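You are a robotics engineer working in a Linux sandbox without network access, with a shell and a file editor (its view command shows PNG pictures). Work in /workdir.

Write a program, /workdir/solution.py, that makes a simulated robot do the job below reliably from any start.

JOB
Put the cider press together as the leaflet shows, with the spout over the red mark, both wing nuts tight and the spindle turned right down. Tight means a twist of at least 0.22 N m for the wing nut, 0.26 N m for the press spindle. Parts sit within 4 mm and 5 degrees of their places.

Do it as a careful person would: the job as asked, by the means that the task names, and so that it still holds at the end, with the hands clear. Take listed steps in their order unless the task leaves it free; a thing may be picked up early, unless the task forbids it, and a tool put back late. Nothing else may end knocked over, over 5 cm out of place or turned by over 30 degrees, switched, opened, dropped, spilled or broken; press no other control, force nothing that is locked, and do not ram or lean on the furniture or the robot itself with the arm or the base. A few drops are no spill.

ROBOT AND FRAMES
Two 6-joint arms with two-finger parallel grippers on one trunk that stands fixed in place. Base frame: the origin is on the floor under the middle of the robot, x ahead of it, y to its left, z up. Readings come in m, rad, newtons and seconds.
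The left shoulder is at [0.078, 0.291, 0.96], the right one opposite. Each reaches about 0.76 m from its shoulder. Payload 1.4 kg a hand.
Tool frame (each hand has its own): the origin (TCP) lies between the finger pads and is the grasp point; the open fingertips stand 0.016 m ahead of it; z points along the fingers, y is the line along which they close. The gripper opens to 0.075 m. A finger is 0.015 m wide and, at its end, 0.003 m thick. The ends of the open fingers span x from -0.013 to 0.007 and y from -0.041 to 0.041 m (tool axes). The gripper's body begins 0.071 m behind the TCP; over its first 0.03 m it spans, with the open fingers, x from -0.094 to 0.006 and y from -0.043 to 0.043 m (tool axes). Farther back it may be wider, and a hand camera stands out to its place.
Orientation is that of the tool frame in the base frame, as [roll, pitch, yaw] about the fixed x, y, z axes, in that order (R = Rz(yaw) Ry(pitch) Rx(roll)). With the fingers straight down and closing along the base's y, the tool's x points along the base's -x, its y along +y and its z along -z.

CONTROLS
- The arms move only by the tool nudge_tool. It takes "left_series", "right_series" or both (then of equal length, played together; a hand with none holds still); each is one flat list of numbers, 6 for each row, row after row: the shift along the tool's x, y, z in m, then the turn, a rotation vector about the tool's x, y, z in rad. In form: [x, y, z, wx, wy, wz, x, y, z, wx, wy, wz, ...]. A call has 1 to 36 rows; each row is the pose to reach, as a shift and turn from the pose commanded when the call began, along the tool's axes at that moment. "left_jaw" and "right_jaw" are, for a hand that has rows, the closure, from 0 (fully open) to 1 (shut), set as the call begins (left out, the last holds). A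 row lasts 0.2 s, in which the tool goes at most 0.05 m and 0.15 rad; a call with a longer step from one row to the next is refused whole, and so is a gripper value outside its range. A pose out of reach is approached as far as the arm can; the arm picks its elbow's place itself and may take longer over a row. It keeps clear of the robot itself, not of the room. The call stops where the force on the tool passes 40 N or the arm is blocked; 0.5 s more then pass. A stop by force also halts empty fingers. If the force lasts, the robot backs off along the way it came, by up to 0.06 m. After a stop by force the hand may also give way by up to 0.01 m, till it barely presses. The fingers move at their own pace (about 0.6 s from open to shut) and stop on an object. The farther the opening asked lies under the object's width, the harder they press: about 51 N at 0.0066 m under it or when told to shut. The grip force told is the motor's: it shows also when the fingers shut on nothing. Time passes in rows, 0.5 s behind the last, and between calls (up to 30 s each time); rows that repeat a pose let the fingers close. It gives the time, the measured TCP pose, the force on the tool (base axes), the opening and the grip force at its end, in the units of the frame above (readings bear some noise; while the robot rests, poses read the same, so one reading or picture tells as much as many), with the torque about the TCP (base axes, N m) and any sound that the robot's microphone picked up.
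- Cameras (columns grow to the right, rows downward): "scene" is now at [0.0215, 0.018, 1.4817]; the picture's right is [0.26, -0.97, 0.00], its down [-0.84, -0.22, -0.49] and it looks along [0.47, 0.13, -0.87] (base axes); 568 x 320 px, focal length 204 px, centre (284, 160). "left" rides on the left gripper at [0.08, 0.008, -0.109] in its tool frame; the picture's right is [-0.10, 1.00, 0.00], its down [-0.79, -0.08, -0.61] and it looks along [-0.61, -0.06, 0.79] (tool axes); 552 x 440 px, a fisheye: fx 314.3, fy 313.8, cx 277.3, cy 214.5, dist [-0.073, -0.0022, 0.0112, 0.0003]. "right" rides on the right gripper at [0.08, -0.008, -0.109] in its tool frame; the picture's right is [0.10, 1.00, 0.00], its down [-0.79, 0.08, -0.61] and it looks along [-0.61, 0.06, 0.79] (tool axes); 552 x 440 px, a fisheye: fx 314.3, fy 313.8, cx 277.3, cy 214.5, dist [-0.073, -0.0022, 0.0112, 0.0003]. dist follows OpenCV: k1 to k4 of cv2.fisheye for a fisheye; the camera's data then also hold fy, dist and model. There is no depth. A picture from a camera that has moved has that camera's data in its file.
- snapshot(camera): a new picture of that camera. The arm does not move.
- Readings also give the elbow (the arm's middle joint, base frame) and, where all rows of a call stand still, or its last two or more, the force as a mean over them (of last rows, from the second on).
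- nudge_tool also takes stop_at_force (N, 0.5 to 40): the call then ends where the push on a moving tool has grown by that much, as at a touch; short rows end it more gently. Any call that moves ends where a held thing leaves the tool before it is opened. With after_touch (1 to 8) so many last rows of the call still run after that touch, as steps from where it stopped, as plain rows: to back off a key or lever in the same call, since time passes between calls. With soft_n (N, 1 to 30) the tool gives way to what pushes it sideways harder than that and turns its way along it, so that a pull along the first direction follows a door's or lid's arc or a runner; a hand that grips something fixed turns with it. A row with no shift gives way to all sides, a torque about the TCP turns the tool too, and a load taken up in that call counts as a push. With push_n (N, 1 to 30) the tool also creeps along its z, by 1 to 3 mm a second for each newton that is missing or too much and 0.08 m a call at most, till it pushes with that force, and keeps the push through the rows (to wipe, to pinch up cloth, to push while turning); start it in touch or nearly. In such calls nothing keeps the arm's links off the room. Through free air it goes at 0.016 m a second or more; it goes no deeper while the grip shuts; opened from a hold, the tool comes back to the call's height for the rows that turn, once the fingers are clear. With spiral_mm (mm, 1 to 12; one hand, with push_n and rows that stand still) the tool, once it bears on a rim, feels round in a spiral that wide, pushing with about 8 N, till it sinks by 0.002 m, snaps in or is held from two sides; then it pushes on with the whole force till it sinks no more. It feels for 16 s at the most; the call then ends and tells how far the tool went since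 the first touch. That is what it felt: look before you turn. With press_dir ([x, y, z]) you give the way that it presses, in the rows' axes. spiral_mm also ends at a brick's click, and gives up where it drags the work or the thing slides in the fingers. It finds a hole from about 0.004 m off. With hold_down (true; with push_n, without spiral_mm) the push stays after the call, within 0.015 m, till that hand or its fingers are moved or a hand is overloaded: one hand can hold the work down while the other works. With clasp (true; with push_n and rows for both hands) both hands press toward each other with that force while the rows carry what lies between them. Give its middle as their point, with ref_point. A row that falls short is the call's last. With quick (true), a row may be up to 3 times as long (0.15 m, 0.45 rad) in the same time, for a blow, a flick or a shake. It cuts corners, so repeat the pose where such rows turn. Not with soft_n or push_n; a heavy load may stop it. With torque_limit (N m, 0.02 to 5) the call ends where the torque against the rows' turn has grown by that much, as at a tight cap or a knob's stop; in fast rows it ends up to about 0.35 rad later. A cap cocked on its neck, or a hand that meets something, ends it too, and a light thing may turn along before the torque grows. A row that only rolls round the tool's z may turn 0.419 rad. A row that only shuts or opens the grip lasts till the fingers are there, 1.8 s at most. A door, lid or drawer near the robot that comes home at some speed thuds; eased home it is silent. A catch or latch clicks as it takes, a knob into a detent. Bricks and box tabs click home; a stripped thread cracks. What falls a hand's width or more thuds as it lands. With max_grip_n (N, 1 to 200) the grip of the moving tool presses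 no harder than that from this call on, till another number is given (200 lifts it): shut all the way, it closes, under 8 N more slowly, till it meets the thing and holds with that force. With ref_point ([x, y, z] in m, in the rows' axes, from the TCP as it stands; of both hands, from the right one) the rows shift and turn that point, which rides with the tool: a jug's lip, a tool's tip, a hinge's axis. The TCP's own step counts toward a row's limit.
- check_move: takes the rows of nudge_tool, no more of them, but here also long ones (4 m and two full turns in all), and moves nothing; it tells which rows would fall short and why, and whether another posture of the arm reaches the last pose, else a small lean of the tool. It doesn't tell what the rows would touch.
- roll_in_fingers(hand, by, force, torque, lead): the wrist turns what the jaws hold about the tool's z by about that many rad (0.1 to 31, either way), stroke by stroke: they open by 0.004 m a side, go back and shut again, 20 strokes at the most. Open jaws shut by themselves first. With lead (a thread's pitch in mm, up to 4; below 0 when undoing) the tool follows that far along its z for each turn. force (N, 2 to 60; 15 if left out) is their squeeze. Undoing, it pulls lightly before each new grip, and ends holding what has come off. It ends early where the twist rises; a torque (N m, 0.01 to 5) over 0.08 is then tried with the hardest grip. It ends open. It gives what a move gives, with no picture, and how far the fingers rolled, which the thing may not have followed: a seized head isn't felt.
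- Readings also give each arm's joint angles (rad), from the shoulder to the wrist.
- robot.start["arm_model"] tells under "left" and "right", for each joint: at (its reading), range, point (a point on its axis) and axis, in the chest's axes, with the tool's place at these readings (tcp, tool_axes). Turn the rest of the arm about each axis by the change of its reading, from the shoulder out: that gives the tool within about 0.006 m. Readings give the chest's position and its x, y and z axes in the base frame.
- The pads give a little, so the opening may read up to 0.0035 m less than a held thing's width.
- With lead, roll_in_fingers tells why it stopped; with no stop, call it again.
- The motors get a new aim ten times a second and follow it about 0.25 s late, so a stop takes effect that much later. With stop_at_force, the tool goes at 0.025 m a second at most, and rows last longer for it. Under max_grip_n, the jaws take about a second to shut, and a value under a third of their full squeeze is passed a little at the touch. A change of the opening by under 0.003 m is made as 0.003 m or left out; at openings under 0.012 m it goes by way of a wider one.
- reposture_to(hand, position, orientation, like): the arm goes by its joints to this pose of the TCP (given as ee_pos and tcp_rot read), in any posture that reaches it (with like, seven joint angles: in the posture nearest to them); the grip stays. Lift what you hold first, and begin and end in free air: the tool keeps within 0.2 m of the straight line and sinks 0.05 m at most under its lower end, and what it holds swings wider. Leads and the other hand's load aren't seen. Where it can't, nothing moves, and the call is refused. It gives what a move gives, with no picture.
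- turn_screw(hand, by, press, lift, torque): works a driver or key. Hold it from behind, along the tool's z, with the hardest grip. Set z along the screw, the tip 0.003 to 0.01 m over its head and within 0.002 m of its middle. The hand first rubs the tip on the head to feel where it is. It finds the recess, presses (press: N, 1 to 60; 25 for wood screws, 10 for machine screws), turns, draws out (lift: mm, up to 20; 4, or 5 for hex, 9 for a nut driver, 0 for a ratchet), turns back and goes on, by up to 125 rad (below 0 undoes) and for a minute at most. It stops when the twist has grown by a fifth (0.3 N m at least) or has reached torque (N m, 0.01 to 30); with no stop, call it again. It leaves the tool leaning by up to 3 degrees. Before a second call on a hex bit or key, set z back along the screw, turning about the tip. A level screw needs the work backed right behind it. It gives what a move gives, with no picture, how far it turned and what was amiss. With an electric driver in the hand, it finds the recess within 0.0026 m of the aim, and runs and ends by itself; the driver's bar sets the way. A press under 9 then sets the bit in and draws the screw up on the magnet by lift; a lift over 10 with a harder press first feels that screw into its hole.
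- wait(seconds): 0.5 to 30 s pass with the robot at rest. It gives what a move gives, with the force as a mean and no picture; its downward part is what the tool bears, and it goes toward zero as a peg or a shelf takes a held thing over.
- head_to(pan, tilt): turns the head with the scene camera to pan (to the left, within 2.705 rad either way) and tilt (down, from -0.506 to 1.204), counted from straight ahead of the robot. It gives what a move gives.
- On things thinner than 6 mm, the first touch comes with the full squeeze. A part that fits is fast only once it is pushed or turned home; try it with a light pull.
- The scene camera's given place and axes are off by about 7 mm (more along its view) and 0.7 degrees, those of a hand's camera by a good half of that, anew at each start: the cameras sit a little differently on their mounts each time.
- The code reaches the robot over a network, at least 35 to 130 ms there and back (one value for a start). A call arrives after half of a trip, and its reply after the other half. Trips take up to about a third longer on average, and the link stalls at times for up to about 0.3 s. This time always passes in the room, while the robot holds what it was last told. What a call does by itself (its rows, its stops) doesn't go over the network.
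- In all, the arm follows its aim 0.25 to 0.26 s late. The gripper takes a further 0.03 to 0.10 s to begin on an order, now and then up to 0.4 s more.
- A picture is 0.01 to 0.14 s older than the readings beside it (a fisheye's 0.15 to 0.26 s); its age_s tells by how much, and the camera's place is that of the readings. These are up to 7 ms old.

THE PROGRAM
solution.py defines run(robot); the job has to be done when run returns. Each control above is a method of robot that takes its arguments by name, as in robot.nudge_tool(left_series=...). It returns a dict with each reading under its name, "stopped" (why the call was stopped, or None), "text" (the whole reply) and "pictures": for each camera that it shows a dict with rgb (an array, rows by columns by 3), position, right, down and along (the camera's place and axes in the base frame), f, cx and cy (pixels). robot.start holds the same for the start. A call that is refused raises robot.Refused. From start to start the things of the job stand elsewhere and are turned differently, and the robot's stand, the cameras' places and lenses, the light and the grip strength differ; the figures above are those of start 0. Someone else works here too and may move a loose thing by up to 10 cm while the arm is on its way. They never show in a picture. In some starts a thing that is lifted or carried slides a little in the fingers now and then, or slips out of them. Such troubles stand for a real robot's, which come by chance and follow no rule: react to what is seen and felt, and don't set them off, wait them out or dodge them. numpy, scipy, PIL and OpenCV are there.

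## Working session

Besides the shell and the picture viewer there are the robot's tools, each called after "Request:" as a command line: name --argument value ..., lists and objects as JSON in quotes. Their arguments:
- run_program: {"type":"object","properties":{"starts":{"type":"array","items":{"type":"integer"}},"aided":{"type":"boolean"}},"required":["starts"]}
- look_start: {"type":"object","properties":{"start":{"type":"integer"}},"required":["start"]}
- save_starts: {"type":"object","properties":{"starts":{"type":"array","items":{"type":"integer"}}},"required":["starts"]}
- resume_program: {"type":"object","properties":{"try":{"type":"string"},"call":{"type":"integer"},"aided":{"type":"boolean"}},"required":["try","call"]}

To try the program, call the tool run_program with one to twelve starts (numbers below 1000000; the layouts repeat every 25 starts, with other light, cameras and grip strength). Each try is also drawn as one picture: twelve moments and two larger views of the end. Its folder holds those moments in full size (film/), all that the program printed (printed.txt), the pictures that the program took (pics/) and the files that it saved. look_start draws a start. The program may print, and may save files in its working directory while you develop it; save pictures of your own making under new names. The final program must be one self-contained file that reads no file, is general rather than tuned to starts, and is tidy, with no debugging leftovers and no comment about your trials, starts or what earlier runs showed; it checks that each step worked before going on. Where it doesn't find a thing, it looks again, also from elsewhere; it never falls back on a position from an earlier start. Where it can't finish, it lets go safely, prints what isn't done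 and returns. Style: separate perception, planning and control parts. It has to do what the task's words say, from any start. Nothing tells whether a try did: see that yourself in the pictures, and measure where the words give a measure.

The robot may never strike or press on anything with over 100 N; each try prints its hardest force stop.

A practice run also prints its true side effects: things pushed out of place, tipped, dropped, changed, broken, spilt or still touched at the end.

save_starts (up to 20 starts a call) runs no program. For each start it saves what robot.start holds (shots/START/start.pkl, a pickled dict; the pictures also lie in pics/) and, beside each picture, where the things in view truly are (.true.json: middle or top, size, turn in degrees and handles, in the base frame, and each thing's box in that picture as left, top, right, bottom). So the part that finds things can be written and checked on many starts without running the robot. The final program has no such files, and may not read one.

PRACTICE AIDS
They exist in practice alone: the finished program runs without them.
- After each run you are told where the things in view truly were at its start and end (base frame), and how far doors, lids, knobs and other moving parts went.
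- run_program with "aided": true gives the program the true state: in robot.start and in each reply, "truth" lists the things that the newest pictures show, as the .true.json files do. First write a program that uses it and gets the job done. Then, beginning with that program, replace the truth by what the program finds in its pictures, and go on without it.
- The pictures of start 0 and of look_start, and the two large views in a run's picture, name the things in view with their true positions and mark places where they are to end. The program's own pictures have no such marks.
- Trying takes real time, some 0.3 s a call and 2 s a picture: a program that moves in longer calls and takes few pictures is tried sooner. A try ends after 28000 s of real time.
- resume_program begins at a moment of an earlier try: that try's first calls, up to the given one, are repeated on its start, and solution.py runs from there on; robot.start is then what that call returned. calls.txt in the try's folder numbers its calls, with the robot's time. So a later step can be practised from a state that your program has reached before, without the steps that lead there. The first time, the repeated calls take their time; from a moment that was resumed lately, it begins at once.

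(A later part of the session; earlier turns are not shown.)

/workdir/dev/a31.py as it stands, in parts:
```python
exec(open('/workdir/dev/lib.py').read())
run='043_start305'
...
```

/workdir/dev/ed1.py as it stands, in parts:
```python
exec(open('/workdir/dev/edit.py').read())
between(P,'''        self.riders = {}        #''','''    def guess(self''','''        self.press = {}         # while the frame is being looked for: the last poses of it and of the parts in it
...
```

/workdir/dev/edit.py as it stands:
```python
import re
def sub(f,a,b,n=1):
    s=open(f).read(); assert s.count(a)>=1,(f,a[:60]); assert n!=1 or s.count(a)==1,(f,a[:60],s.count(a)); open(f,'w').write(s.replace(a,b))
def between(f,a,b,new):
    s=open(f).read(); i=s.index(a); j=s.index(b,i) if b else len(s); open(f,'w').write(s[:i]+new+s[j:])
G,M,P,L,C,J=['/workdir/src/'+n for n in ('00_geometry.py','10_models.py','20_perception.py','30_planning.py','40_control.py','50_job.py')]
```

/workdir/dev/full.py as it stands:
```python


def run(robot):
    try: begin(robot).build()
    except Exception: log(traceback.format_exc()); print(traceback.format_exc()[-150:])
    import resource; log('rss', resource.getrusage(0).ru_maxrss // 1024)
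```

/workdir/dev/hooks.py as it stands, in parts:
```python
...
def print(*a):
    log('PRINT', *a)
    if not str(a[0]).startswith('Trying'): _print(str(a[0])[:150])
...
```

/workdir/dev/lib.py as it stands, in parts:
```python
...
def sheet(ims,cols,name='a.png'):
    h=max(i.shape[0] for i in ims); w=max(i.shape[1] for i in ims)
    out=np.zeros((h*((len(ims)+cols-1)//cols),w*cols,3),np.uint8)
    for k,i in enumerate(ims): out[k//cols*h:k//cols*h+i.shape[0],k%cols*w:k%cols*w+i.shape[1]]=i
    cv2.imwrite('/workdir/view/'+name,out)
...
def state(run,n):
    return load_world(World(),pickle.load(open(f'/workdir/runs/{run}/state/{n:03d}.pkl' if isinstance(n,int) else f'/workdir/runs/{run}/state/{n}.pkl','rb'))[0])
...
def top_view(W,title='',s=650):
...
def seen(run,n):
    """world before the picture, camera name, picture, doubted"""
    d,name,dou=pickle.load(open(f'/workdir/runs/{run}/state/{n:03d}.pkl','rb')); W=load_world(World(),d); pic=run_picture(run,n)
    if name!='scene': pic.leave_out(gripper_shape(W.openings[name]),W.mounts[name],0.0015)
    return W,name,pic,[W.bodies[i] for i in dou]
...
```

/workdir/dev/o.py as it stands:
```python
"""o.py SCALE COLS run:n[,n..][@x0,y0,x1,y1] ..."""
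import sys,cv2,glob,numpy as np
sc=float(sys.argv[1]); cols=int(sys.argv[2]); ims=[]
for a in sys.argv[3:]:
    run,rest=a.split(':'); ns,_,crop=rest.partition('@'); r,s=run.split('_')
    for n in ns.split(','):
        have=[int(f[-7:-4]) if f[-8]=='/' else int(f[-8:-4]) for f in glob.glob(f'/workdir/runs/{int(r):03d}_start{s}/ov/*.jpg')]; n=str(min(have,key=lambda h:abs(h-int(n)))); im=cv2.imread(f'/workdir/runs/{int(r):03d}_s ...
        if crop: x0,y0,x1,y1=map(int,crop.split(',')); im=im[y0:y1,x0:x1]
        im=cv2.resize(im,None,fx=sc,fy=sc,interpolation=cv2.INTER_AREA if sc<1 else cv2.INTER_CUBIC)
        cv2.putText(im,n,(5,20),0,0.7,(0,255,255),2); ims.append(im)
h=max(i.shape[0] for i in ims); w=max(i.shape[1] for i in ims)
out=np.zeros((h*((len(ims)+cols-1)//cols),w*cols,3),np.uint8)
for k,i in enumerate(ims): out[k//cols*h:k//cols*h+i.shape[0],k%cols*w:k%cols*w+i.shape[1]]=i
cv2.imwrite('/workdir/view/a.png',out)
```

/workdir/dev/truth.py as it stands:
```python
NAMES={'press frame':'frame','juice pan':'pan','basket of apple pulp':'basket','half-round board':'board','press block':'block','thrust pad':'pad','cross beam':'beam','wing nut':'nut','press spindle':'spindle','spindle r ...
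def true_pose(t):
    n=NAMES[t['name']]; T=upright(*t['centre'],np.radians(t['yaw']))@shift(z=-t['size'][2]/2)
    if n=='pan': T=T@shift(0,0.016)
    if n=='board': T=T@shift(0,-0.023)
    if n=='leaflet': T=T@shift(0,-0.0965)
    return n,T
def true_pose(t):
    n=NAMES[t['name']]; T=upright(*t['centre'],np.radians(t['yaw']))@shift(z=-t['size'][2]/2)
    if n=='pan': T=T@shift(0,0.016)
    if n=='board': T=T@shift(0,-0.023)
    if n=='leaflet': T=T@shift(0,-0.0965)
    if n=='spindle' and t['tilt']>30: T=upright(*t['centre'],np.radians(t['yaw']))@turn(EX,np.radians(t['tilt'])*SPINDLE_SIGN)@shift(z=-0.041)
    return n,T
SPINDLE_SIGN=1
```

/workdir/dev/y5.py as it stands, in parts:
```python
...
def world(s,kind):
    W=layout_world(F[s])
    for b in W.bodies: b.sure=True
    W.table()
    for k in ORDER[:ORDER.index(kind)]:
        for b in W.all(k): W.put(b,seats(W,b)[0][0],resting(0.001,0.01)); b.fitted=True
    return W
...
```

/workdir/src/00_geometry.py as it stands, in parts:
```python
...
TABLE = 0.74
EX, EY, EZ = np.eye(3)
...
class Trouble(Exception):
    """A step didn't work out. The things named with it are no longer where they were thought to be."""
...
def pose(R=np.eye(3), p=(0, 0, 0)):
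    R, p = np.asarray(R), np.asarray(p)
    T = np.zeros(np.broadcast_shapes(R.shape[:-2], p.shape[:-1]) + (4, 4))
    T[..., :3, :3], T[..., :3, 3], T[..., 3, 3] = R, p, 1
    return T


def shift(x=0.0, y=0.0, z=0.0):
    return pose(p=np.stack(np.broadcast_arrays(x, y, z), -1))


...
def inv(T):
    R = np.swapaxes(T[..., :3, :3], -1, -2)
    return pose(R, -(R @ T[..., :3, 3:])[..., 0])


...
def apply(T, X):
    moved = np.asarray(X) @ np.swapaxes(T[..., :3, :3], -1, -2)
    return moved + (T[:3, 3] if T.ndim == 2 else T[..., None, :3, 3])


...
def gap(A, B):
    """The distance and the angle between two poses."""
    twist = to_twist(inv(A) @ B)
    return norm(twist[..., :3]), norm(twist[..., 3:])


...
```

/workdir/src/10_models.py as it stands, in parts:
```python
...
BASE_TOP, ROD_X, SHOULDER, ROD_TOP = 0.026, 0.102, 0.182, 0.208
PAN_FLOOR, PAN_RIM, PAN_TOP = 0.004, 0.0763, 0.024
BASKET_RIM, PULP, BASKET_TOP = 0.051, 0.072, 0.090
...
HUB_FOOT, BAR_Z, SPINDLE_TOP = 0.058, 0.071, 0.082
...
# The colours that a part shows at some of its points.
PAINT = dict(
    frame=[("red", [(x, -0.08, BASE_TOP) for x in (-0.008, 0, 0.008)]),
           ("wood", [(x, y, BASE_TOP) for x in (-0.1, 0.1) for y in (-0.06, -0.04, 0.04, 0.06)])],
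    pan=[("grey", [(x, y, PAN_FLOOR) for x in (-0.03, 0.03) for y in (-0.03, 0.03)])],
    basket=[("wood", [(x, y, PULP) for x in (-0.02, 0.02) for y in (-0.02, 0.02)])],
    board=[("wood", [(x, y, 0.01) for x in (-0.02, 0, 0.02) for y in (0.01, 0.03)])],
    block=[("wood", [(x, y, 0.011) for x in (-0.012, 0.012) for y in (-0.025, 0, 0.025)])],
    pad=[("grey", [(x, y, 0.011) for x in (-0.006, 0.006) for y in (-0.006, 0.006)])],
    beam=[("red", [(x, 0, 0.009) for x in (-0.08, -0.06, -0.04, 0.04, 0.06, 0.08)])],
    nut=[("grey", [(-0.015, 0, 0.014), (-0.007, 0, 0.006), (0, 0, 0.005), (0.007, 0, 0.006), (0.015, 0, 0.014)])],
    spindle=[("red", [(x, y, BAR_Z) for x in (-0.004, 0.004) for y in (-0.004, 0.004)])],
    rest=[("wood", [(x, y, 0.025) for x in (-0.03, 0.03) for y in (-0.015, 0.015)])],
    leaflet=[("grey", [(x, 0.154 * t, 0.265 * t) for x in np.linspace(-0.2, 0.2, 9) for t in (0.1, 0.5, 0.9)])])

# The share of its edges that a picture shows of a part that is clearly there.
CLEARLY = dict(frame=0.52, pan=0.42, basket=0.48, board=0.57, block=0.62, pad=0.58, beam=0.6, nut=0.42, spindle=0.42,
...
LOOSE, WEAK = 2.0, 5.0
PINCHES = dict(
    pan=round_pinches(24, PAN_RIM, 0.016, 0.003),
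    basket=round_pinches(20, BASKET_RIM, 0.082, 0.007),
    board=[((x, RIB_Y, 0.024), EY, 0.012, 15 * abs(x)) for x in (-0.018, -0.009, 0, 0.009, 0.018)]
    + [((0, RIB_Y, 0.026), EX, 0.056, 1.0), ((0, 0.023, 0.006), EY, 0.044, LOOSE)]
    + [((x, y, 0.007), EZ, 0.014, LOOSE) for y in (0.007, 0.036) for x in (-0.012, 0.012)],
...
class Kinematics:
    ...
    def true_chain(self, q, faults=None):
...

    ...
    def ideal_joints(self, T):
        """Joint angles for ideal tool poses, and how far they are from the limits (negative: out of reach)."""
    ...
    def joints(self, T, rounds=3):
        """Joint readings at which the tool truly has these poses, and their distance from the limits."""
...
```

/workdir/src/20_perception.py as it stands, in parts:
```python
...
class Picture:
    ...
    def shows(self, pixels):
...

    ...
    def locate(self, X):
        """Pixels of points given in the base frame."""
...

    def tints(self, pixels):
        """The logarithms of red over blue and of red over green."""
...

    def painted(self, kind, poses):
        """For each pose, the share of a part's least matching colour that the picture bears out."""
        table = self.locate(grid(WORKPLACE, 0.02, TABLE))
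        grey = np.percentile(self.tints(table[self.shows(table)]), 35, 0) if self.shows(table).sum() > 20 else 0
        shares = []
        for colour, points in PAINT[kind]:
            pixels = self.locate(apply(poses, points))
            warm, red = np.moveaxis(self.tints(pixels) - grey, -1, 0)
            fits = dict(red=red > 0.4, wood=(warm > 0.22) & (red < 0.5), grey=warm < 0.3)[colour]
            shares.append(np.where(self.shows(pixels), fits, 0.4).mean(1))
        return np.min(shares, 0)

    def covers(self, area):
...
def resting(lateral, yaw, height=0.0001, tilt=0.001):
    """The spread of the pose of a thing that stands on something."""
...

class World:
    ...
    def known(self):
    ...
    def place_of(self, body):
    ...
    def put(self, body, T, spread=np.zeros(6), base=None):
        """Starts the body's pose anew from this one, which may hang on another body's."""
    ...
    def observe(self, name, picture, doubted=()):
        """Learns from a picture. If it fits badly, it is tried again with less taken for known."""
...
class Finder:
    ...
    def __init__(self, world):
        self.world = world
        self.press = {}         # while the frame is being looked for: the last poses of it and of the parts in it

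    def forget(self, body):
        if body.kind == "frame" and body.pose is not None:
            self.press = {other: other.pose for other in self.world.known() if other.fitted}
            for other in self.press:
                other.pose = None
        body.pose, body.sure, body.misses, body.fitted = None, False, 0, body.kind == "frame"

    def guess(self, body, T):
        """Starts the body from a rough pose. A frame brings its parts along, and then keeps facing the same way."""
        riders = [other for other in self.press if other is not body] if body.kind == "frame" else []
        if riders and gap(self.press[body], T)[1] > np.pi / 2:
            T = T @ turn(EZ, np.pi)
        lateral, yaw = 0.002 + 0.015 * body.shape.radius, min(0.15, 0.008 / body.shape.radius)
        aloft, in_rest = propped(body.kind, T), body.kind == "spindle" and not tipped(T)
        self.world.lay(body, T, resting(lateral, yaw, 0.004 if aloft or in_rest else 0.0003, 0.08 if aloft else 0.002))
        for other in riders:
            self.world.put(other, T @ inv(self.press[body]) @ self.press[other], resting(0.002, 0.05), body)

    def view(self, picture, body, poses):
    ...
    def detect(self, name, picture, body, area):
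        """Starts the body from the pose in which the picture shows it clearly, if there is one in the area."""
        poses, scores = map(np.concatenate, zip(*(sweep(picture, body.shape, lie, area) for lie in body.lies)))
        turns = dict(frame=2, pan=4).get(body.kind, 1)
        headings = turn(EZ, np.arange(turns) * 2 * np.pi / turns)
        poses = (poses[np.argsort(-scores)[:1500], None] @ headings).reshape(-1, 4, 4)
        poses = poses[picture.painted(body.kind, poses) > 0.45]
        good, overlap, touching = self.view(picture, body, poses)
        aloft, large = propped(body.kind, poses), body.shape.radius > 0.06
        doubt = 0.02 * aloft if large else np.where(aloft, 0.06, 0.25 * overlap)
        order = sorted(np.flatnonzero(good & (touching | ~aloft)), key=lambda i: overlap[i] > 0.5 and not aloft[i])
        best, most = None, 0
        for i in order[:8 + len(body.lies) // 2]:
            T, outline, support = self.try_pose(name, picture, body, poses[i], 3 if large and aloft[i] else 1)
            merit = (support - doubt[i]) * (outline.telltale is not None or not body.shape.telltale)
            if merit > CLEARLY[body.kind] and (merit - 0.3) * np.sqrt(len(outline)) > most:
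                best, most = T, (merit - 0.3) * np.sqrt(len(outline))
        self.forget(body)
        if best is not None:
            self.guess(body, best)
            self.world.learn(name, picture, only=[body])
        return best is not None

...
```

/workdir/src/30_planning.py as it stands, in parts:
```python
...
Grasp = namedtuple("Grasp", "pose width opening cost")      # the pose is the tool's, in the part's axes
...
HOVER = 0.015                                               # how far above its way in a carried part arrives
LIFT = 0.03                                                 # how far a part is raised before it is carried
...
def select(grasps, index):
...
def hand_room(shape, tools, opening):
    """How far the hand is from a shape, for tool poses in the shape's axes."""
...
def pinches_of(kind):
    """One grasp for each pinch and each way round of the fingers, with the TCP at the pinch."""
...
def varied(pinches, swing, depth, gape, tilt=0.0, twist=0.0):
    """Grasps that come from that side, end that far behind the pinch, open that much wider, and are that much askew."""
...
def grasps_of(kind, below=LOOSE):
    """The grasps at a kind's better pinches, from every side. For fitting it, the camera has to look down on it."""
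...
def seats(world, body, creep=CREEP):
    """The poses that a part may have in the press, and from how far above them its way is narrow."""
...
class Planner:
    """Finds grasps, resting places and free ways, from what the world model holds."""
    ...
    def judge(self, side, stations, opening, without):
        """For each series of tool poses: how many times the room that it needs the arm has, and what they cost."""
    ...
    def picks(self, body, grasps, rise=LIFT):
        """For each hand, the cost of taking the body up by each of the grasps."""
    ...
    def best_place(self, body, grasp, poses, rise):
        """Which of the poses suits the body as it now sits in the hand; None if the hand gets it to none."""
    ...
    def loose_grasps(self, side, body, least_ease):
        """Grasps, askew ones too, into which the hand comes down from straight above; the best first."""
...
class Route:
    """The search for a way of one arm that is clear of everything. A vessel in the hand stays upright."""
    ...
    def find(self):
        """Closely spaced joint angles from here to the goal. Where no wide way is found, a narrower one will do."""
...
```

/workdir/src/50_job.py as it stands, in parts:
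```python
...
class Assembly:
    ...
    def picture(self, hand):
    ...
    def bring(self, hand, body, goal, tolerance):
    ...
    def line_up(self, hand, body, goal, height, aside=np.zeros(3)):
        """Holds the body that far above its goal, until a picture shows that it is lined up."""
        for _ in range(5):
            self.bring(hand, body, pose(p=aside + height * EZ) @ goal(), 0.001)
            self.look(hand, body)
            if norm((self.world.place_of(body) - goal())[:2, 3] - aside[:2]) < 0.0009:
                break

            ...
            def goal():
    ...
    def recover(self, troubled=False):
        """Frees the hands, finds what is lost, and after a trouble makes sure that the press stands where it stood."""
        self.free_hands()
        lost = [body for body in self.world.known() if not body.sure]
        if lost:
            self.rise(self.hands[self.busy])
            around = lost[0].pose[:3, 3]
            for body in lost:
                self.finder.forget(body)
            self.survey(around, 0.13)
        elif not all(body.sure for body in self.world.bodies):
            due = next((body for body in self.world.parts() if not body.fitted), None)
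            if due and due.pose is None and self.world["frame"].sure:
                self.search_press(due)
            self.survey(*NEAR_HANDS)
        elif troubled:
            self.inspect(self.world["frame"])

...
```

View /workdir/view/a.png

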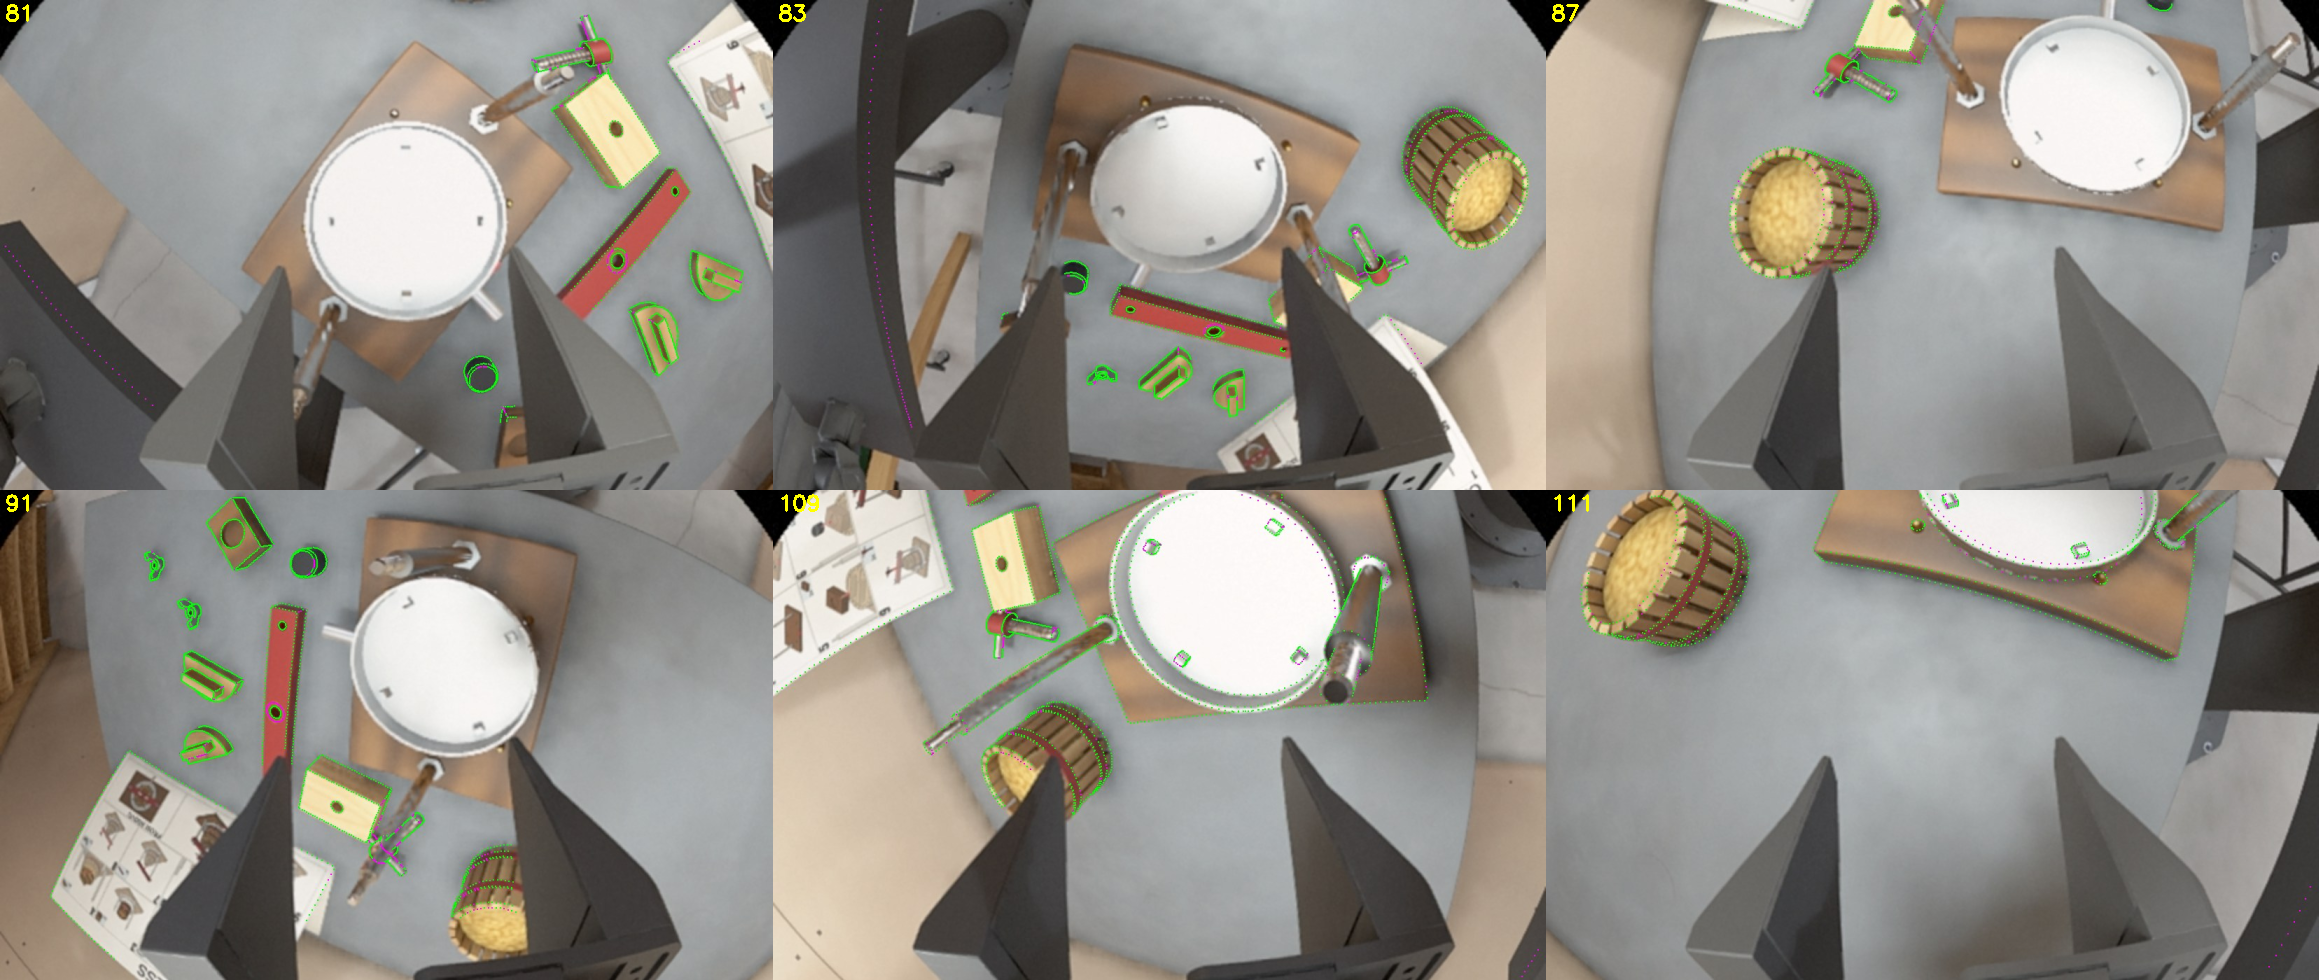

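```bash
cd /workdir && cat > /tmp/e1.py <<'E'
exec(open('/workdir/dev/edit.py').read())
import re
s=open(M).read()
a=s.index('PAINT = dict('); b=s.index('# The share of its edges')
print(s[a-200:a])
s=s[:a]+'''PAINT = dict(
    frame=("wood", [(x, y, BASE_TOP) for x in (-0.1, 0.1) for y in (-0.06, -0.04, 0.04, 0.06)]),
    mark=("red", [(x, -0.08, BASE_TOP) for x in (-0.008, 0, 0.008)]),
    pan=("grey", [(x, y, PAN_FLOOR) for x in (-0.03, 0.03) for y in (-0.03, 0.03)]),
    basket=("wood", [(x, y, PULP) for x in (-0.02, 0.02) for y in (-0.02, 0.02)]),
    board=("wood", [(x, y, 0.01) for x in (-0.02, 0, 0.02) for y in (0.01, 0.03)]),
    block=("wood", [(x, y, 0.011) for x in (-0.012, 0.012) for y in (-0.025, 0, 0.025)]),
    pad=("grey", [(x, y, 0.011) for x in (-0.006, 0.006) for y in (-0.006, 0.006)]),
    beam=("red", [(x, 0, 0.009) for x in (-0.08, -0.06, -0.04, 0.04, 0.06, 0.08)]),
    nut=("grey", [(-0.015, 0, 0.014), (-0.007, 0, 0.006), (0, 0, 0.005), (0.007, 0, 0.006), (0.015, 0, 0.014)]),
    spindle=("red", [(x, y, BAR_Z) for x in (-0.004, 0.004) for y in (-0.004, 0.004)]),
    rest=("wood", [(x, y, 0.025) for x in (-0.03, 0.03) for y in (-0.015, 0.015)]),
    leaflet=("grey", [(x, 0.154 * t, 0.265 * t) for x in np.linspace(-0.2, 0.2, 9) for t in (0.1, 0.5, 0.9)]))

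'''+s[b:]
open(M,'w').write(s)
sub(P,'''        """For each pose, the share of a part's least matching colour that the picture bears out."""
''','''        """For each pose, the share of a thing's points that have its colour in the picture."""
''')
sub(P,'''        shares = []
        for colour, points in PAINT[kind]:
            pixels = self.locate(apply(poses, points))
            warm, red = np.moveaxis(self.tints(pixels) - grey, -1, 0)
            fits = dict(red=red > 0.4, wood=(warm > 0.22) & (red < 0.5), grey=warm < 0.3)[colour]
            shares.append(np.where(self.shows(pixels), fits, 0.4).mean(1))
        return np.min(shares, 0)
''','''        colour, points = PAINT[kind]
        pixels = self.locate(apply(poses, points))
        warm, red = np.moveaxis(self.tints(pixels) - grey, -1, 0)
        fits = dict(red=red > 0.4, wood=(warm > 0.22) & (red < 0.5), grey=warm < 0.3)[colour]
        return np.where(self.shows(pixels), fits, 0.4).mean(1)
''')
sub(P,'''        self.press = {}         # while the frame is being looked for: the last poses of it and of the parts in it

    def forget(self, body):
        if body.kind == "frame" and body.pose is not None:
            self.press = {other: other.pose for other in self.world.known() if other.fitted}
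            for other in self.press:
                other.pose = None
        body.pose''','''        self.press = {}         # once the frame has been lost: the last poses of it and of the parts in it

    def lose(self, body):
        """Gives up the place of a body that was known."""
        if body.kind == "frame":
            self.press = {other: other.pose for other in self.world.known() if other.fitted}
        self.forget(body)

    def forget(self, body):
        for other in self.press if body.kind == "frame" else ():
            other.pose = None
        body.pose''')
sub(P,'''        """Starts the body from a rough pose. A frame brings its parts along, and then keeps facing the same way."""
        riders = [other for other in self.press if other is not body] if body.kind == "frame" else []
        if riders and gap(self.press[body], T)[1] > np.pi / 2:
''','''        """Starts the body from a rough pose. A lost frame keeps facing the same way, and brings its parts along."""
        press = self.press if body.kind == "frame" else {}
        if press and gap(press[body], T)[1] > np.pi / 2:
''')
sub(P,'''        for other in riders:
            self.world.put(other, T @ inv(self.press[body]) @ self.press[other], resting(0.002, 0.05), body)
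''','''        for other in press:
            if other is not body:
                self.world.put(other, T @ inv(press[body]) @ press[other], resting(0.002, 0.05), body)
''')
sub(P,'''        turns = dict(frame=2, pan=4).get(body.kind, 1)
''','''        by_mark = body.kind == "frame" and not self.press       # later on, the pan may hide the mark
        turns = 2 if by_mark else 4 if body.kind == "pan" else 1
''')
sub(P,'''        poses = poses[picture.painted(body.kind, poses) > 0.45]
''','''        for kind in [body.kind] + ["mark"] * by_mark:
            poses = poses[picture.painted(kind, poses) > 0.45]
''')
sub(J,'''            for body in lost:
                self.finder.forget(body)
''','''            for body in lost:
                self.finder.lose(body)
''')
sub(J,'''        for _ in range(5):
            self.bring(hand, body, pose(p=aside + height * EZ) @ goal(), 0.001)
''','''        for _ in range(5):
            if self.planner.best_place(body, self.grasp, goal()[None], height) is None:
                raise Trouble(f"the hand has no room at the seat, as the {body.kind} now sits in it", tries=3)
            self.bring(hand, body, pose(p=aside + height * EZ) @ goal(), 0.001)
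''')
E
python /tmp/e1.py; grep -n "forget\|\.press" src/*.py dev/hooks.py dev/full.py; grep -h "slipped" runs/*/printed.txt runs/*/log.txt 2>/dev/null | sort | uniq -c; for r in runs/0{29,30,31,32,33,34,36,37,38,39,40,41,43}_*; do if grep -q slipped $r/printed.txt $r/log.txt 2>/dev/null; then echo -n "$(basename $r):$(cat $r/printed.txt $r/log.txt 2>/dev/null| grep -o 'the [a-z]* slipped' | awk '{print $2}' | tr '\n' ',') "; fi; done; echo; ls -d runs/0{29,30,31,32,33,34,36,37,38,39,40,41,43}_* | wc -l
```

```text
cumsum([BASE_TOP, PAN_FLOOR, PULP, BOARD_TOP, RECESS])),
              beam=SHOULDER, nut=ROD_TOP - 0.001, spindle=SHOULDER + BEAM_TOP - 0.004)

# The colours that a part shows at some of its points.

src/20_perception.py:550:        self.press = {}         # once the frame has been lost: the last poses of it and of the parts in it
src/20_perception.py:555:            self.press = {other: other.pose for other in self.world.known() if other.fitted}
src/20_perception.py:556:        self.forget(body)
src/20_perception.py:558:    def forget(self, body):
src/20_perception.py:559:        for other in self.press if body.kind == "frame" else ():
src/20_perception.py:565:        press = self.press if body.kind == "frame" else {}
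src/20_perception.py:605:        by_mark = body.kind == "frame" and not self.press       # later on, the pan may hide the mark
src/20_perception.py:621:        self.forget(body)
src/20_perception.py:633:            self.forget(body)
src/20_perception.py:641:            self.forget(body)
src/50_job.py:141:            self.finder.forget(body)
      7 PRINT Trying again: the basket slipped out of the fingers.
      5 PRINT Trying again: the beam slipped out of the fingers.
      4 PRINT Trying again: the block slipped out of the fingers.
      5 PRINT Trying again: the board slipped out of the fingers.
      1 PRINT Trying again: the nut slipped out of the fingers.
      4 PRINT Trying again: the pad slipped out of the fingers.
      5 PRINT Trying again: the pan slipped out of the fingers.
      9 PRINT Trying again: the spindle slipped out of the fingers.
      2 Trying again: the block slipped out of the fingers.
      1 Trying again: the board slipped out of the fingers.
      1 Trying again: the pan slipped out of the fingers.
029_start157:block, 030_start161:pad,spindle, 030_start172:basket, 030_start173:pan,basket, 031_start197:pan, 034_start202:board, 034_start207:spindle,spindle, 034_start211:spindle, 034_start217:spindle, 034_start219:board,beam, 036_start221:block,nut,spindle, 036_start234:beam, 036_start236:board, 037_start222:block, 037_start231:block, 038_start266:basket,spindle, 039_start274:pan, 040_start289:board, 041_start288:board, 041_start289:basket,basket, 041_start293:pan,pan, 041_start294:spindle, 043_start303:basket, 043_start310:beam,spindle, 
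112
```

```bash
cd /workdir && sed -i 's/^# The colours that a part shows at some of its points./# The colour that a thing shows at some of its points./' src/10_models.py; for r in $(grep -l "basket slipped" runs/*/log.txt); do echo == $r; grep -B4 -A3 "basket slipped" $r | cut -c1-220; done
```

```text
== runs/021_start107/log.txt
#73 225s l n1 [0. 0. 0.] [0. 0. 0.] {'jaw': 1.0} F [-3 -2  0] M [-0.05, 0.26, 0.02] w 8.1   
#74 227s l n6 [ -3.6  -0.4 -29.5] [ 0.2  0.1 -0.1]  F [ 0 -1 -8] M [0.09, 0.2, 0.04] w 8.1   
  see#75 bas*0.63(4.6mm,3.2) 1.1s
#76 236s l n18 [300.    7.4 -64.4] [ -0.9  -0.7 -16.6]  F [0 0 0] M [-0.05, -0.01, 0.0] w 0.0 stopped in row 7 (left hand): the held thing left the tool;   
PRINT Trying again: the basket slipped out of the fingers.
#77 237s l n1 [0. 0. 0.] [0. 0. 0.] {'jaw': 0.69} F [0 0 0] M [0.0, 0.02, 0.02] w 23.0   
#78 239s l n6 [ -0.4   0.6 -39.9] [ 0. -0.  0.]  F [-1  0 -2] M [0.0, -0.06, -0.05] w 23.0   
#79 245s l n26 [ 60.1 -86.7  42.5] [-38.   -8.6 157.8] {'jaw': 0.0} F [4 1 2] M [-0.07, 0.03, 0.01] w 75.0   
== runs/030_start172/log.txt
#73 153s l n1 [0. 0. 0.] [0. 0. 0.] {'jaw': 1.0} F [-8  1 -1] M [-0.06, -0.21, 0.02] w 9.0   
#74 154s l n6 [-15.3   0.2 -26. ] [-0.7 -0.3 -0.5]  F [ 1  0 -8] M [-0.11, 0.12, -0.02] w 9.2   
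  see#75 fra0.79 lea0.80 pan0.55 bas*0.61(3.4mm,1.9) bea0.76 res0.83 boa0.73 boa0.70 spi0.37 0.5s
#76 159s l n15 [  58.5 -194.4  -56.9] [ 4.5 -0.7 10.8]  F [2 0 0] M [-0.01, -0.01, 0.03] w 0.0 stopped in row 7 (left hand): the held thing left the tool;   
PRINT Trying again: the basket slipped out of the fingers.
#77 160s l n1 [0. 0. 0.] [0. 0. 0.] {'jaw': 0.69} F [-4  0 -2] M [-0.06, -0.06, 0.0] w 23.0   
#78 162s l n6 [  0.4  -1.  -40. ] [0.1 0.  0.1]  F [ 3 -2 -1] M [0.05, -0.05, 0.06] w 23.0   
#79 165s l n13 [-31.7  39.1  24.2] [-13.    2.5 -69.5] {'jaw': 0.0} F [-8  1 -3] M [-0.02, -0.03, 0.05] w 75.0   
== runs/030_start173/log.txt
#110 235s l n5 [-0.8  0.9 20.8] [-0.  -0.1 -0.2]  F [-9  1  0] M [0.0, 0.04, -0.07] w 23.2   
  see#111 fra0.59 pan0.52 bas0.59 bea0.79 res0.87 boa0.67 blo0.82 spi0.32 pad0.64 nut0.44 nut0.44 1.6s
#112 238s l n1 [0. 0. 0.] [0. 0. 0.] {'jaw': 1.0} F [-10   2   0] M [-0.05, -0.09, -0.02] w 9.3   
#113 240s l n6 [-11.4  -0.2 -27.6] [ 0.1 -0.  -0.4]  F [0 0 1] M [-0.03, 0.01, -0.03] w 0.0 stopped in row 6 (left hand): the held thing left the tool;   
PRINT Trying again: the basket slipped out of the fingers.
#114 241s l n1 [0. 0. 0.] [0. 0. 0.] {'jaw': 0.69} F [1 0 0] M [-0.01, 0.0, 0.03] w 22.9   
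#115 243s l n6 [  0.3  -0.9 -39.9] [ 0.  0. -0.]  F [-1  0 -2] M [0.01, -0.04, 0.03] w 22.9   
#116 248s l n21 [ 54.7  95.2 -50.7] [  17.    -7.9 -125.7] {'jaw': 0.0} F [-1 -1 -1] M [0.09, 0.0, -0.02] w 74.7   
== runs/038_start266/log.txt
#122 234s l n1 [0. 0. 0.] [0. 0. 0.] {'max_grip_n': 200, 'jaw': 1.0} F [9 2 2] M [-0.03, 0.34, -0.06] w 8.9   
#123 236s l n6 [-18.7  -0.3 -23.8] [-0.2 -0.4 -0. ]  F [ 0  0 -7] M [-0.2, 0.09, 0.01] w 8.9   
  see#124 lea0.77 bas*0.53(4.2mm,1.9) bea0.88 res0.86 0.4s
#125 240s l n22 [ 132.6 -227.9 -123.5] [ 5.9 -2.1 10.9]  F [2 0 0] M [0.02, -0.02, 0.0] w 0.0 stopped in row 5 (left hand): the held thing left the tool;   
PRINT Trying again: the basket slipped out of the fingers.
#126 241s l n1 [0. 0. 0.] [0. 0. 0.] {'jaw': 0.69} F [-3  0 -2] M [0.0, -0.02, -0.01] w 23.1   
#127 243s l n6 [  0.8  -0.3 -39.9] [-0.  0.  0.]  F [10 -1  1] M [0.01, -0.07, 0.1] w 23.1   
#128 244s l n6 [-69.5  -1.1 -92.3] [-13.1  -7.1 -14.5]  F [ 1  0 -2] M [-0.03, -0.05, -0.05] w 23.1   
== runs/041_start289/log.txt
  see#63 fra0.48 pan0.49 bas0.49 bea0.77 res0.90 boa0.73 pad0.79 nut0.56 0.6s
#64 139s l n1 [0. 0. 0.] [0. 0. 0.] {'max_grip_n': 5, 'jaw': 1.0} F [ 7 -1  2] M [0.02, -0.04, -0.09] w 8.8   
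#65 140s l n1 [0. 0. 0.] [0. 0. 0.] {'max_grip_n': 200, 'jaw': 1.0} F [-6  2  1] M [-0.05, -0.03, 0.06] w 8.5   
#66 142s l n6 [ -4.9   0.5 -29.6] [-0.2  0.7 -0.3]  F [1 0 0] M [-0.01, -0.02, -0.02] w 0.0 stopped in row 6 (left hand): the held thing left the tool;   
PRINT Trying again: the basket slipped out of the fingers.
#67 143s l n1 [0. 0. 0.] [0. 0. 0.] {'jaw': 0.69} F [-2  0 -1] M [-0.01, -0.01, -0.02] w 23.0   
#68 145s l n6 [ -2.8  -0.7 -40. ] [-0. -0.  0.]  F [ 6 -1  0] M [-0.01, 0.01, 0.04] w 23.0   
#69 148s l n10 [ -30.5   -2.2 -163.5] [-12.6 -13.4 -47.8]  F [-2  0 -1] M [-0.06, -0.03, -0.07] w 23.0   
--
#80 170s l n1 [0. 0. 0.] [0. 0. 0.] {'max_grip_n': 200, 'jaw': 1.0} F [-1  0  0] M [-0.08, 0.11, -0.01] w 8.5   
#81 172s l n6 [ -3.9  -3.  -29.7] [ 0.2  0.1 -0.2]  F [ 0  0 -8] M [0.11, 0.07, 0.0] w 8.8   
  see#82 lea0.95 bas*0.56(18.0mm,8.7) res0.93 0.5s
#83 180s l n16 [214.6   5.4 -59.9] [12.1  3.6 30.2]  F [ 0  1 -2] M [0.0, -0.01, 0.03] w 0.0 stopped in row 16 (left hand): the held thing left the tool;  
PRINT Trying again: the basket slipped out of the fingers.
#84 181s l n1 [0. 0. 0.] [0. 0. 0.] {'jaw': 0.69} F [ 2 -2  0] M [-0.01, 0.02, -0.02] w 22.7   
#85 182s l n6 [ -2.4  -8.3 -40.5] [ 1.9 -0.3 -0.2]  F [ 0  0 -2] M [0.02, -0.01, 0.01] w 23.0   
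#86 184s l n6 [ -18.4  -31.2 -116.5] [-5.7  0.1 23.2]  F [-4  2 -3] M [-0.06, -0.03, 0.01] w 23.0   
== runs/043_start303/log.txt
#59 128s l n1 [0. 0. 0.] [0. 0. 0.] {'max_grip_n': 200, 'jaw': 1.0} F [4 1 3] M [-0.12, 0.17, -0.06] w 9.1   
#60 130s l n6 [-12.1  -1.7 -27. ] [ 0.1 -0.1 -0.2]  F [-1  0 -8] M [-0.18, 0.13, -0.06] w 9.1   
  see#61 fra0.81 lea0.74 pan0.58 bas*0.61(1.9mm,1.9) bea0.92 res0.85 boa0.81 blo0.72 spi0.43 0.5s
#62 135s l n16 [ 117.8 -221.3  -54.8] [ 9.1  0.7 25.8]  F [1 0 0] M [-0.01, -0.01, 0.0] w 0.0 stopped in row 10 (left hand): the held thing left the tool;  
PRINT Trying again: the basket slipped out of the fingers.
#63 136s l n1 [0. 0. 0.] [0. 0. 0.] {'jaw': 0.69} F [1 0 1] M [0.02, 0.0, -0.02] w 23.2   
#64 138s l n6 [ -0.3  -2.  -39.6] [ 0.  -0.1 -0. ]  F [ 0  0 -2] M [0.02, -0.02, 0.01] w 23.2   
#65 140s l n8 [-26.   -1.5 -63.1] [-13.4   3.5 -34.7]  F [ 4 -2  3] M [0.05, 0.0, 0.0] w 23.2   
```

```bash
cd /workdir && cat > dev/a32.py <<'E'
exec(open('/workdir/dev/lib.py').read())
run='043_start303'
W,name,pic,dou=seen(run,61); W.observe(name,pic,dou); b=W['basket']; P=Planner(W)
print('basket',W.place_of(b)[:3,3],'frame',W['frame'].pose[:3,3])
poses,entry=seats(W,b); g=Grasp(inv(b.pose),0.008,0.023,0); i=P.best_place(b,g,poses,entry+HOVER); T=shift(z=entry+HOVER)@poses[i]@inv(b.pose)
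q,_=W.arms[name].joints(T); r=Route(P,name,q,0.008); path=r.find(); X=(W.arms[name].true_chain(path)[-1]@b.pose)
print(X[::4,:3,3]-[0,0,TABLE], r.berth)
W2=state(run,'survey71')
sheet([top_view(W,'61'),top_view(W2,'71')],2)
E
python dev/a32.py; ls runs/043_start303 runs/043_start303/film; sed -n 1,60p runs/043_start303/printed.txt | cut -c1-200 | head -40
```

```text
basket [0.598 0.363 0.759] frame [0.401 0.218 0.74 ]
[[0.597 0.361 0.022]
 [0.593 0.355 0.031]
 [0.589 0.349 0.039]
 [0.585 0.342 0.048]
 [0.58  0.336 0.054]
 [0.576 0.33  0.058]
 [0.572 0.324 0.062]
 [0.567 0.318 0.066]
 [0.562 0.312 0.069]
 [0.556 0.306 0.072]
 [0.551 0.3   0.075]
 [0.545 0.295 0.078]
 [0.539 0.289 0.081]
 [0.533 0.284 0.084]
 [0.527 0.279 0.086]
 [0.521 0.274 0.088]
 [0.514 0.269 0.09 ]
 [0.507 0.264 0.092]
 [0.5   0.26  0.094]
 [0.493 0.256 0.095]
 [0.486 0.251 0.096]
 [0.478 0.247 0.097]
 [0.471 0.244 0.098]
 [0.463 0.24  0.099]
 [0.455 0.237 0.099]
 [0.448 0.233 0.1  ]
 [0.44  0.23  0.1  ]
 [0.432 0.227 0.099]
 [0.424 0.225 0.099]
 [0.415 0.222 0.098]
 [0.407 0.22  0.098]
 [0.401 0.218 0.094]
 [0.401 0.218 0.081]
 [0.401 0.218 0.069]
 [0.401 0.218 0.056]] 0.016
runs/043_start303:
calls.txt
film
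film.png
log.txt
ov
pics
printed.txt
solution.py
state

runs/043_start303/film:
00_0s.png
01_48s.png
02_95s.png
03_172s.png
04_261s.png
05_378s.png
06_553s.png
07_813s.png
08_1069s.png
09_1337s.png
10_1594s.png
11_1778s.png
Giving up: the basket didn't get into its place. Not done: basket, board, board, block, pad, beam, nut, nut, spindle.
```

View /workdir/view/a.png

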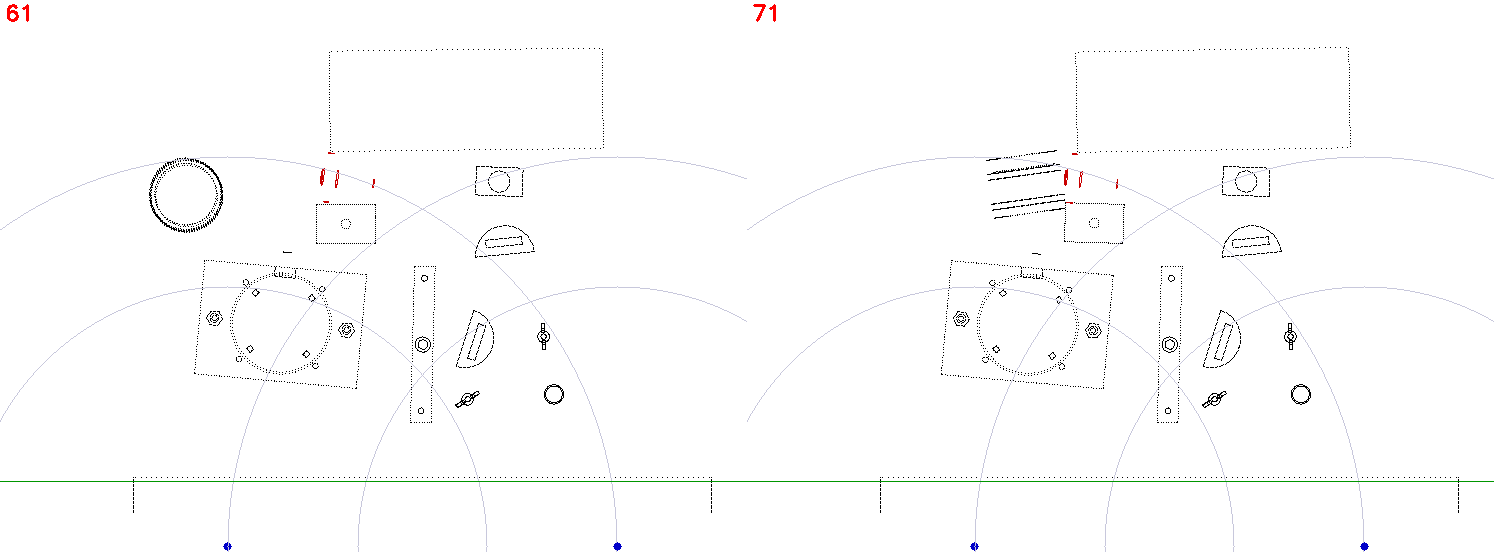

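```bash
cd /workdir && cat > dev/a33.py <<'E'
exec(open('/workdir/dev/lib.py').read())
run='043_start303'
W=state(run,'survey71'); b=W['basket']; P=Planner(W)
print(b.pose)
print([ (p[0].round(3),p[1].round(2),p[2],p[3]) for p in map(lambda p:(np.array(p[0]),np.array(p[1]),p[2],p[3]),PINCHES['basket'][:3])], len(PINCHES['basket']))
for side in W.arms:
    pinches, arm, count = pinches_of('basket'), W.arms[side], 200000
    low, high = np.array([(-4, 0.003, 0.009, -0.4, -0.4), (4, 0.013, 0.016, 0.4, 0.4)])
    index, draws = P.rng.integers(len(pinches.cost), size=count), P.rng.uniform(low, high, (count, 5)); draws[:, 3:] *= P.rng.random((count, 1))
    g=varied(select(pinches, index), *draws.T); tools=b.pose@g.pose
    ok=(tools[:,2,2]<-0.3)&(arm.ideal_joints(tools)[1]>0); print(side,'reach',ok.sum()); g=select(g,np.flatnonzero(ok)[:6000])
    hr=hand_room(b.shape,g.pose,g.opening); print(' hand room',np.sort(hr)[-5:],(hr>0).sum())
    g=select(g,hr>-0.002)
    if len(g.cost):
        t=b.pose@g.pose; e,c=P.judge(side,t[:,None],g.opening,[b]); print(' ease',np.sort(e)[-5:])
        e,c=P.judge(side,shift(z=np.linspace(0, LIFT, 5))@t[:,None],g.opening,[]); print(' ease descent',np.sort(e)[-5:])
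    print(' loose',len(P.loose_grasps(side,b,0.25).cost), 'picks',np.isfinite(P.picks(b,grasps_of('basket',WEAK))[side]).sum())
E
python dev/a33.py; python dev/o.py 0.9 2 43_303:69,71; grep -n "PINCHES" -B14 -A24 src/10_models.py | sed -n 1,80p
```

```text
[[-0.138  0.004  0.99   0.572]
 [ 0.99   0.001  0.138  0.215]
 [-0.     1.    -0.004  0.796]
 [ 0.     0.     0.     1.   ]]
[(array([0.051, 0.   , 0.082]), array([1., 0., 0.]), 0.007, 0), (array([0.049, 0.016, 0.082]), array([0.95, 0.31, 0.  ]), 0.007, 0), (array([0.041, 0.03 , 0.082]), array([0.81, 0.59, 0.  ]), 0.007, 0)] 20
left reach 6587
 hand room [-0.007 -0.007 -0.007 -0.007 -0.007] 0
 loose 0 picks 0
right reach 0
 hand room [] 0
 loose 0 picks 0
219-
220-def propped(kind, T):
221-    """Whether a part in that lie would need more than the table under it."""
222-    return (np.abs((shift(z=-TABLE) @ T)[..., None, 2, :] - lies_of(kind)[:, 2]) @ [1, 1, 1, 10]).min(-1) > 0.15
223-
224-
225-def round_pinches(count, radius, z, width):
226-    axes = [np.array([np.cos(a), np.sin(a), 0]) for a in np.arange(count) * (2 if radius else 1) * np.pi / count]
227-    return [(radius * axis + z * EZ, axis, width, 0) for axis in axes]
228-
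229-
230-# Where a part can be pinched: the point, the line along which the fingers close, the width, and a penalty.
231-# A LOOSE pinch doesn't hold the part true enough to fit it, and a WEAK one only serves to drag it.
232-LOOSE, WEAK = 2.0, 5.0
233:PINCHES = dict(
234-    pan=round_pinches(24, PAN_RIM, 0.016, 0.003),
235-    basket=round_pinches(20, BASKET_RIM, 0.082, 0.007),
236-    board=[((x, RIB_Y, 0.024), EY, 0.012, 15 * abs(x)) for x in (-0.018, -0.009, 0, 0.009, 0.018)]
237-    + [((0, RIB_Y, 0.026), EX, 0.056, 1.0), ((0, 0.023, 0.006), EY, 0.044, LOOSE)]
238-    + [((x, y, 0.007), EZ, 0.014, LOOSE) for y in (0.007, 0.036) for x in (-0.012, 0.012)],
239-    block=[((0, y, 0.012), EX, 0.044, 15 * abs(y)) for y in (-0.02, -0.01, 0, 0.01, 0.02)]
240-    + [((0, y, 0.014), EX, 0.044, LOOSE) for y in (-0.028, 0.028)]
241-    + [((x, y, 0.011), EZ, 0.022, LOOSE) for x in (-0.01, 0.01) for y in (-0.024, 0.024)],
242-    pad=round_pinches(12, 0, 0.016, 0.03),
243-    beam=[((x, 0, 0.009), EY, 0.032, 20 * abs(x) if abs(x) < 0.05 else WEAK) for x in np.arange(-7, 8) * 0.015]
244-    + [((0.02, y, 0.009), EZ, 0.018, LOOSE) for y in (-0.006, 0.006)],
245-    nut=[((0, 0, 0.0055), rotation(a * EZ) @ EY, 0.018, abs(a)) for a in np.arange(-2, 3) * 0.25]
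246-    + [((0, 0, 0.015), EX, 0.04, 0.2)] + [((0, y, 0.012), EX, 0.04, LOOSE) for y in (-0.002, 0.002)],
247-    spindle=[((0, 0, SPINDLE_TOP - 0.009), EY, 0.026, 0.3)]
248-    + [((0, 0, z), rotation(a * EZ) @ EX, 0.014, 0.6 - 8 * z if z > 0.02 else WEAK)
249-       for z in (0.008, 0.018, 0.028, 0.038, 0.048) for a in np.arange(-3, 4) * 0.2]
250-    + [((x, 0, BAR_Z), rotation(a * EX) @ EZ, 0.009, LOOSE) for x in (-0.028, 0.028) for a in np.arange(-3, 4) * 0.2])
251-
252-# How a screw is turned: the pitch, the height over the table at which it is home, and the pinches across its axis,
253-# each with the fingers' yaw, the height of their lowest corner, how far above that they bear, and the width.
254-Thread = namedtuple("Thread", "pitch home twists")
255-THREADS = dict(
256-    nut=Thread(0.00125, SHOULDER + BEAM_TOP, [(np.pi / 2, 0.009, 0.0065, 0.04)]
257-               + [(yaw, 0.0035, 0.0045, 0.018) for yaw in np.arange(-2, 3) * 0.17]),
```

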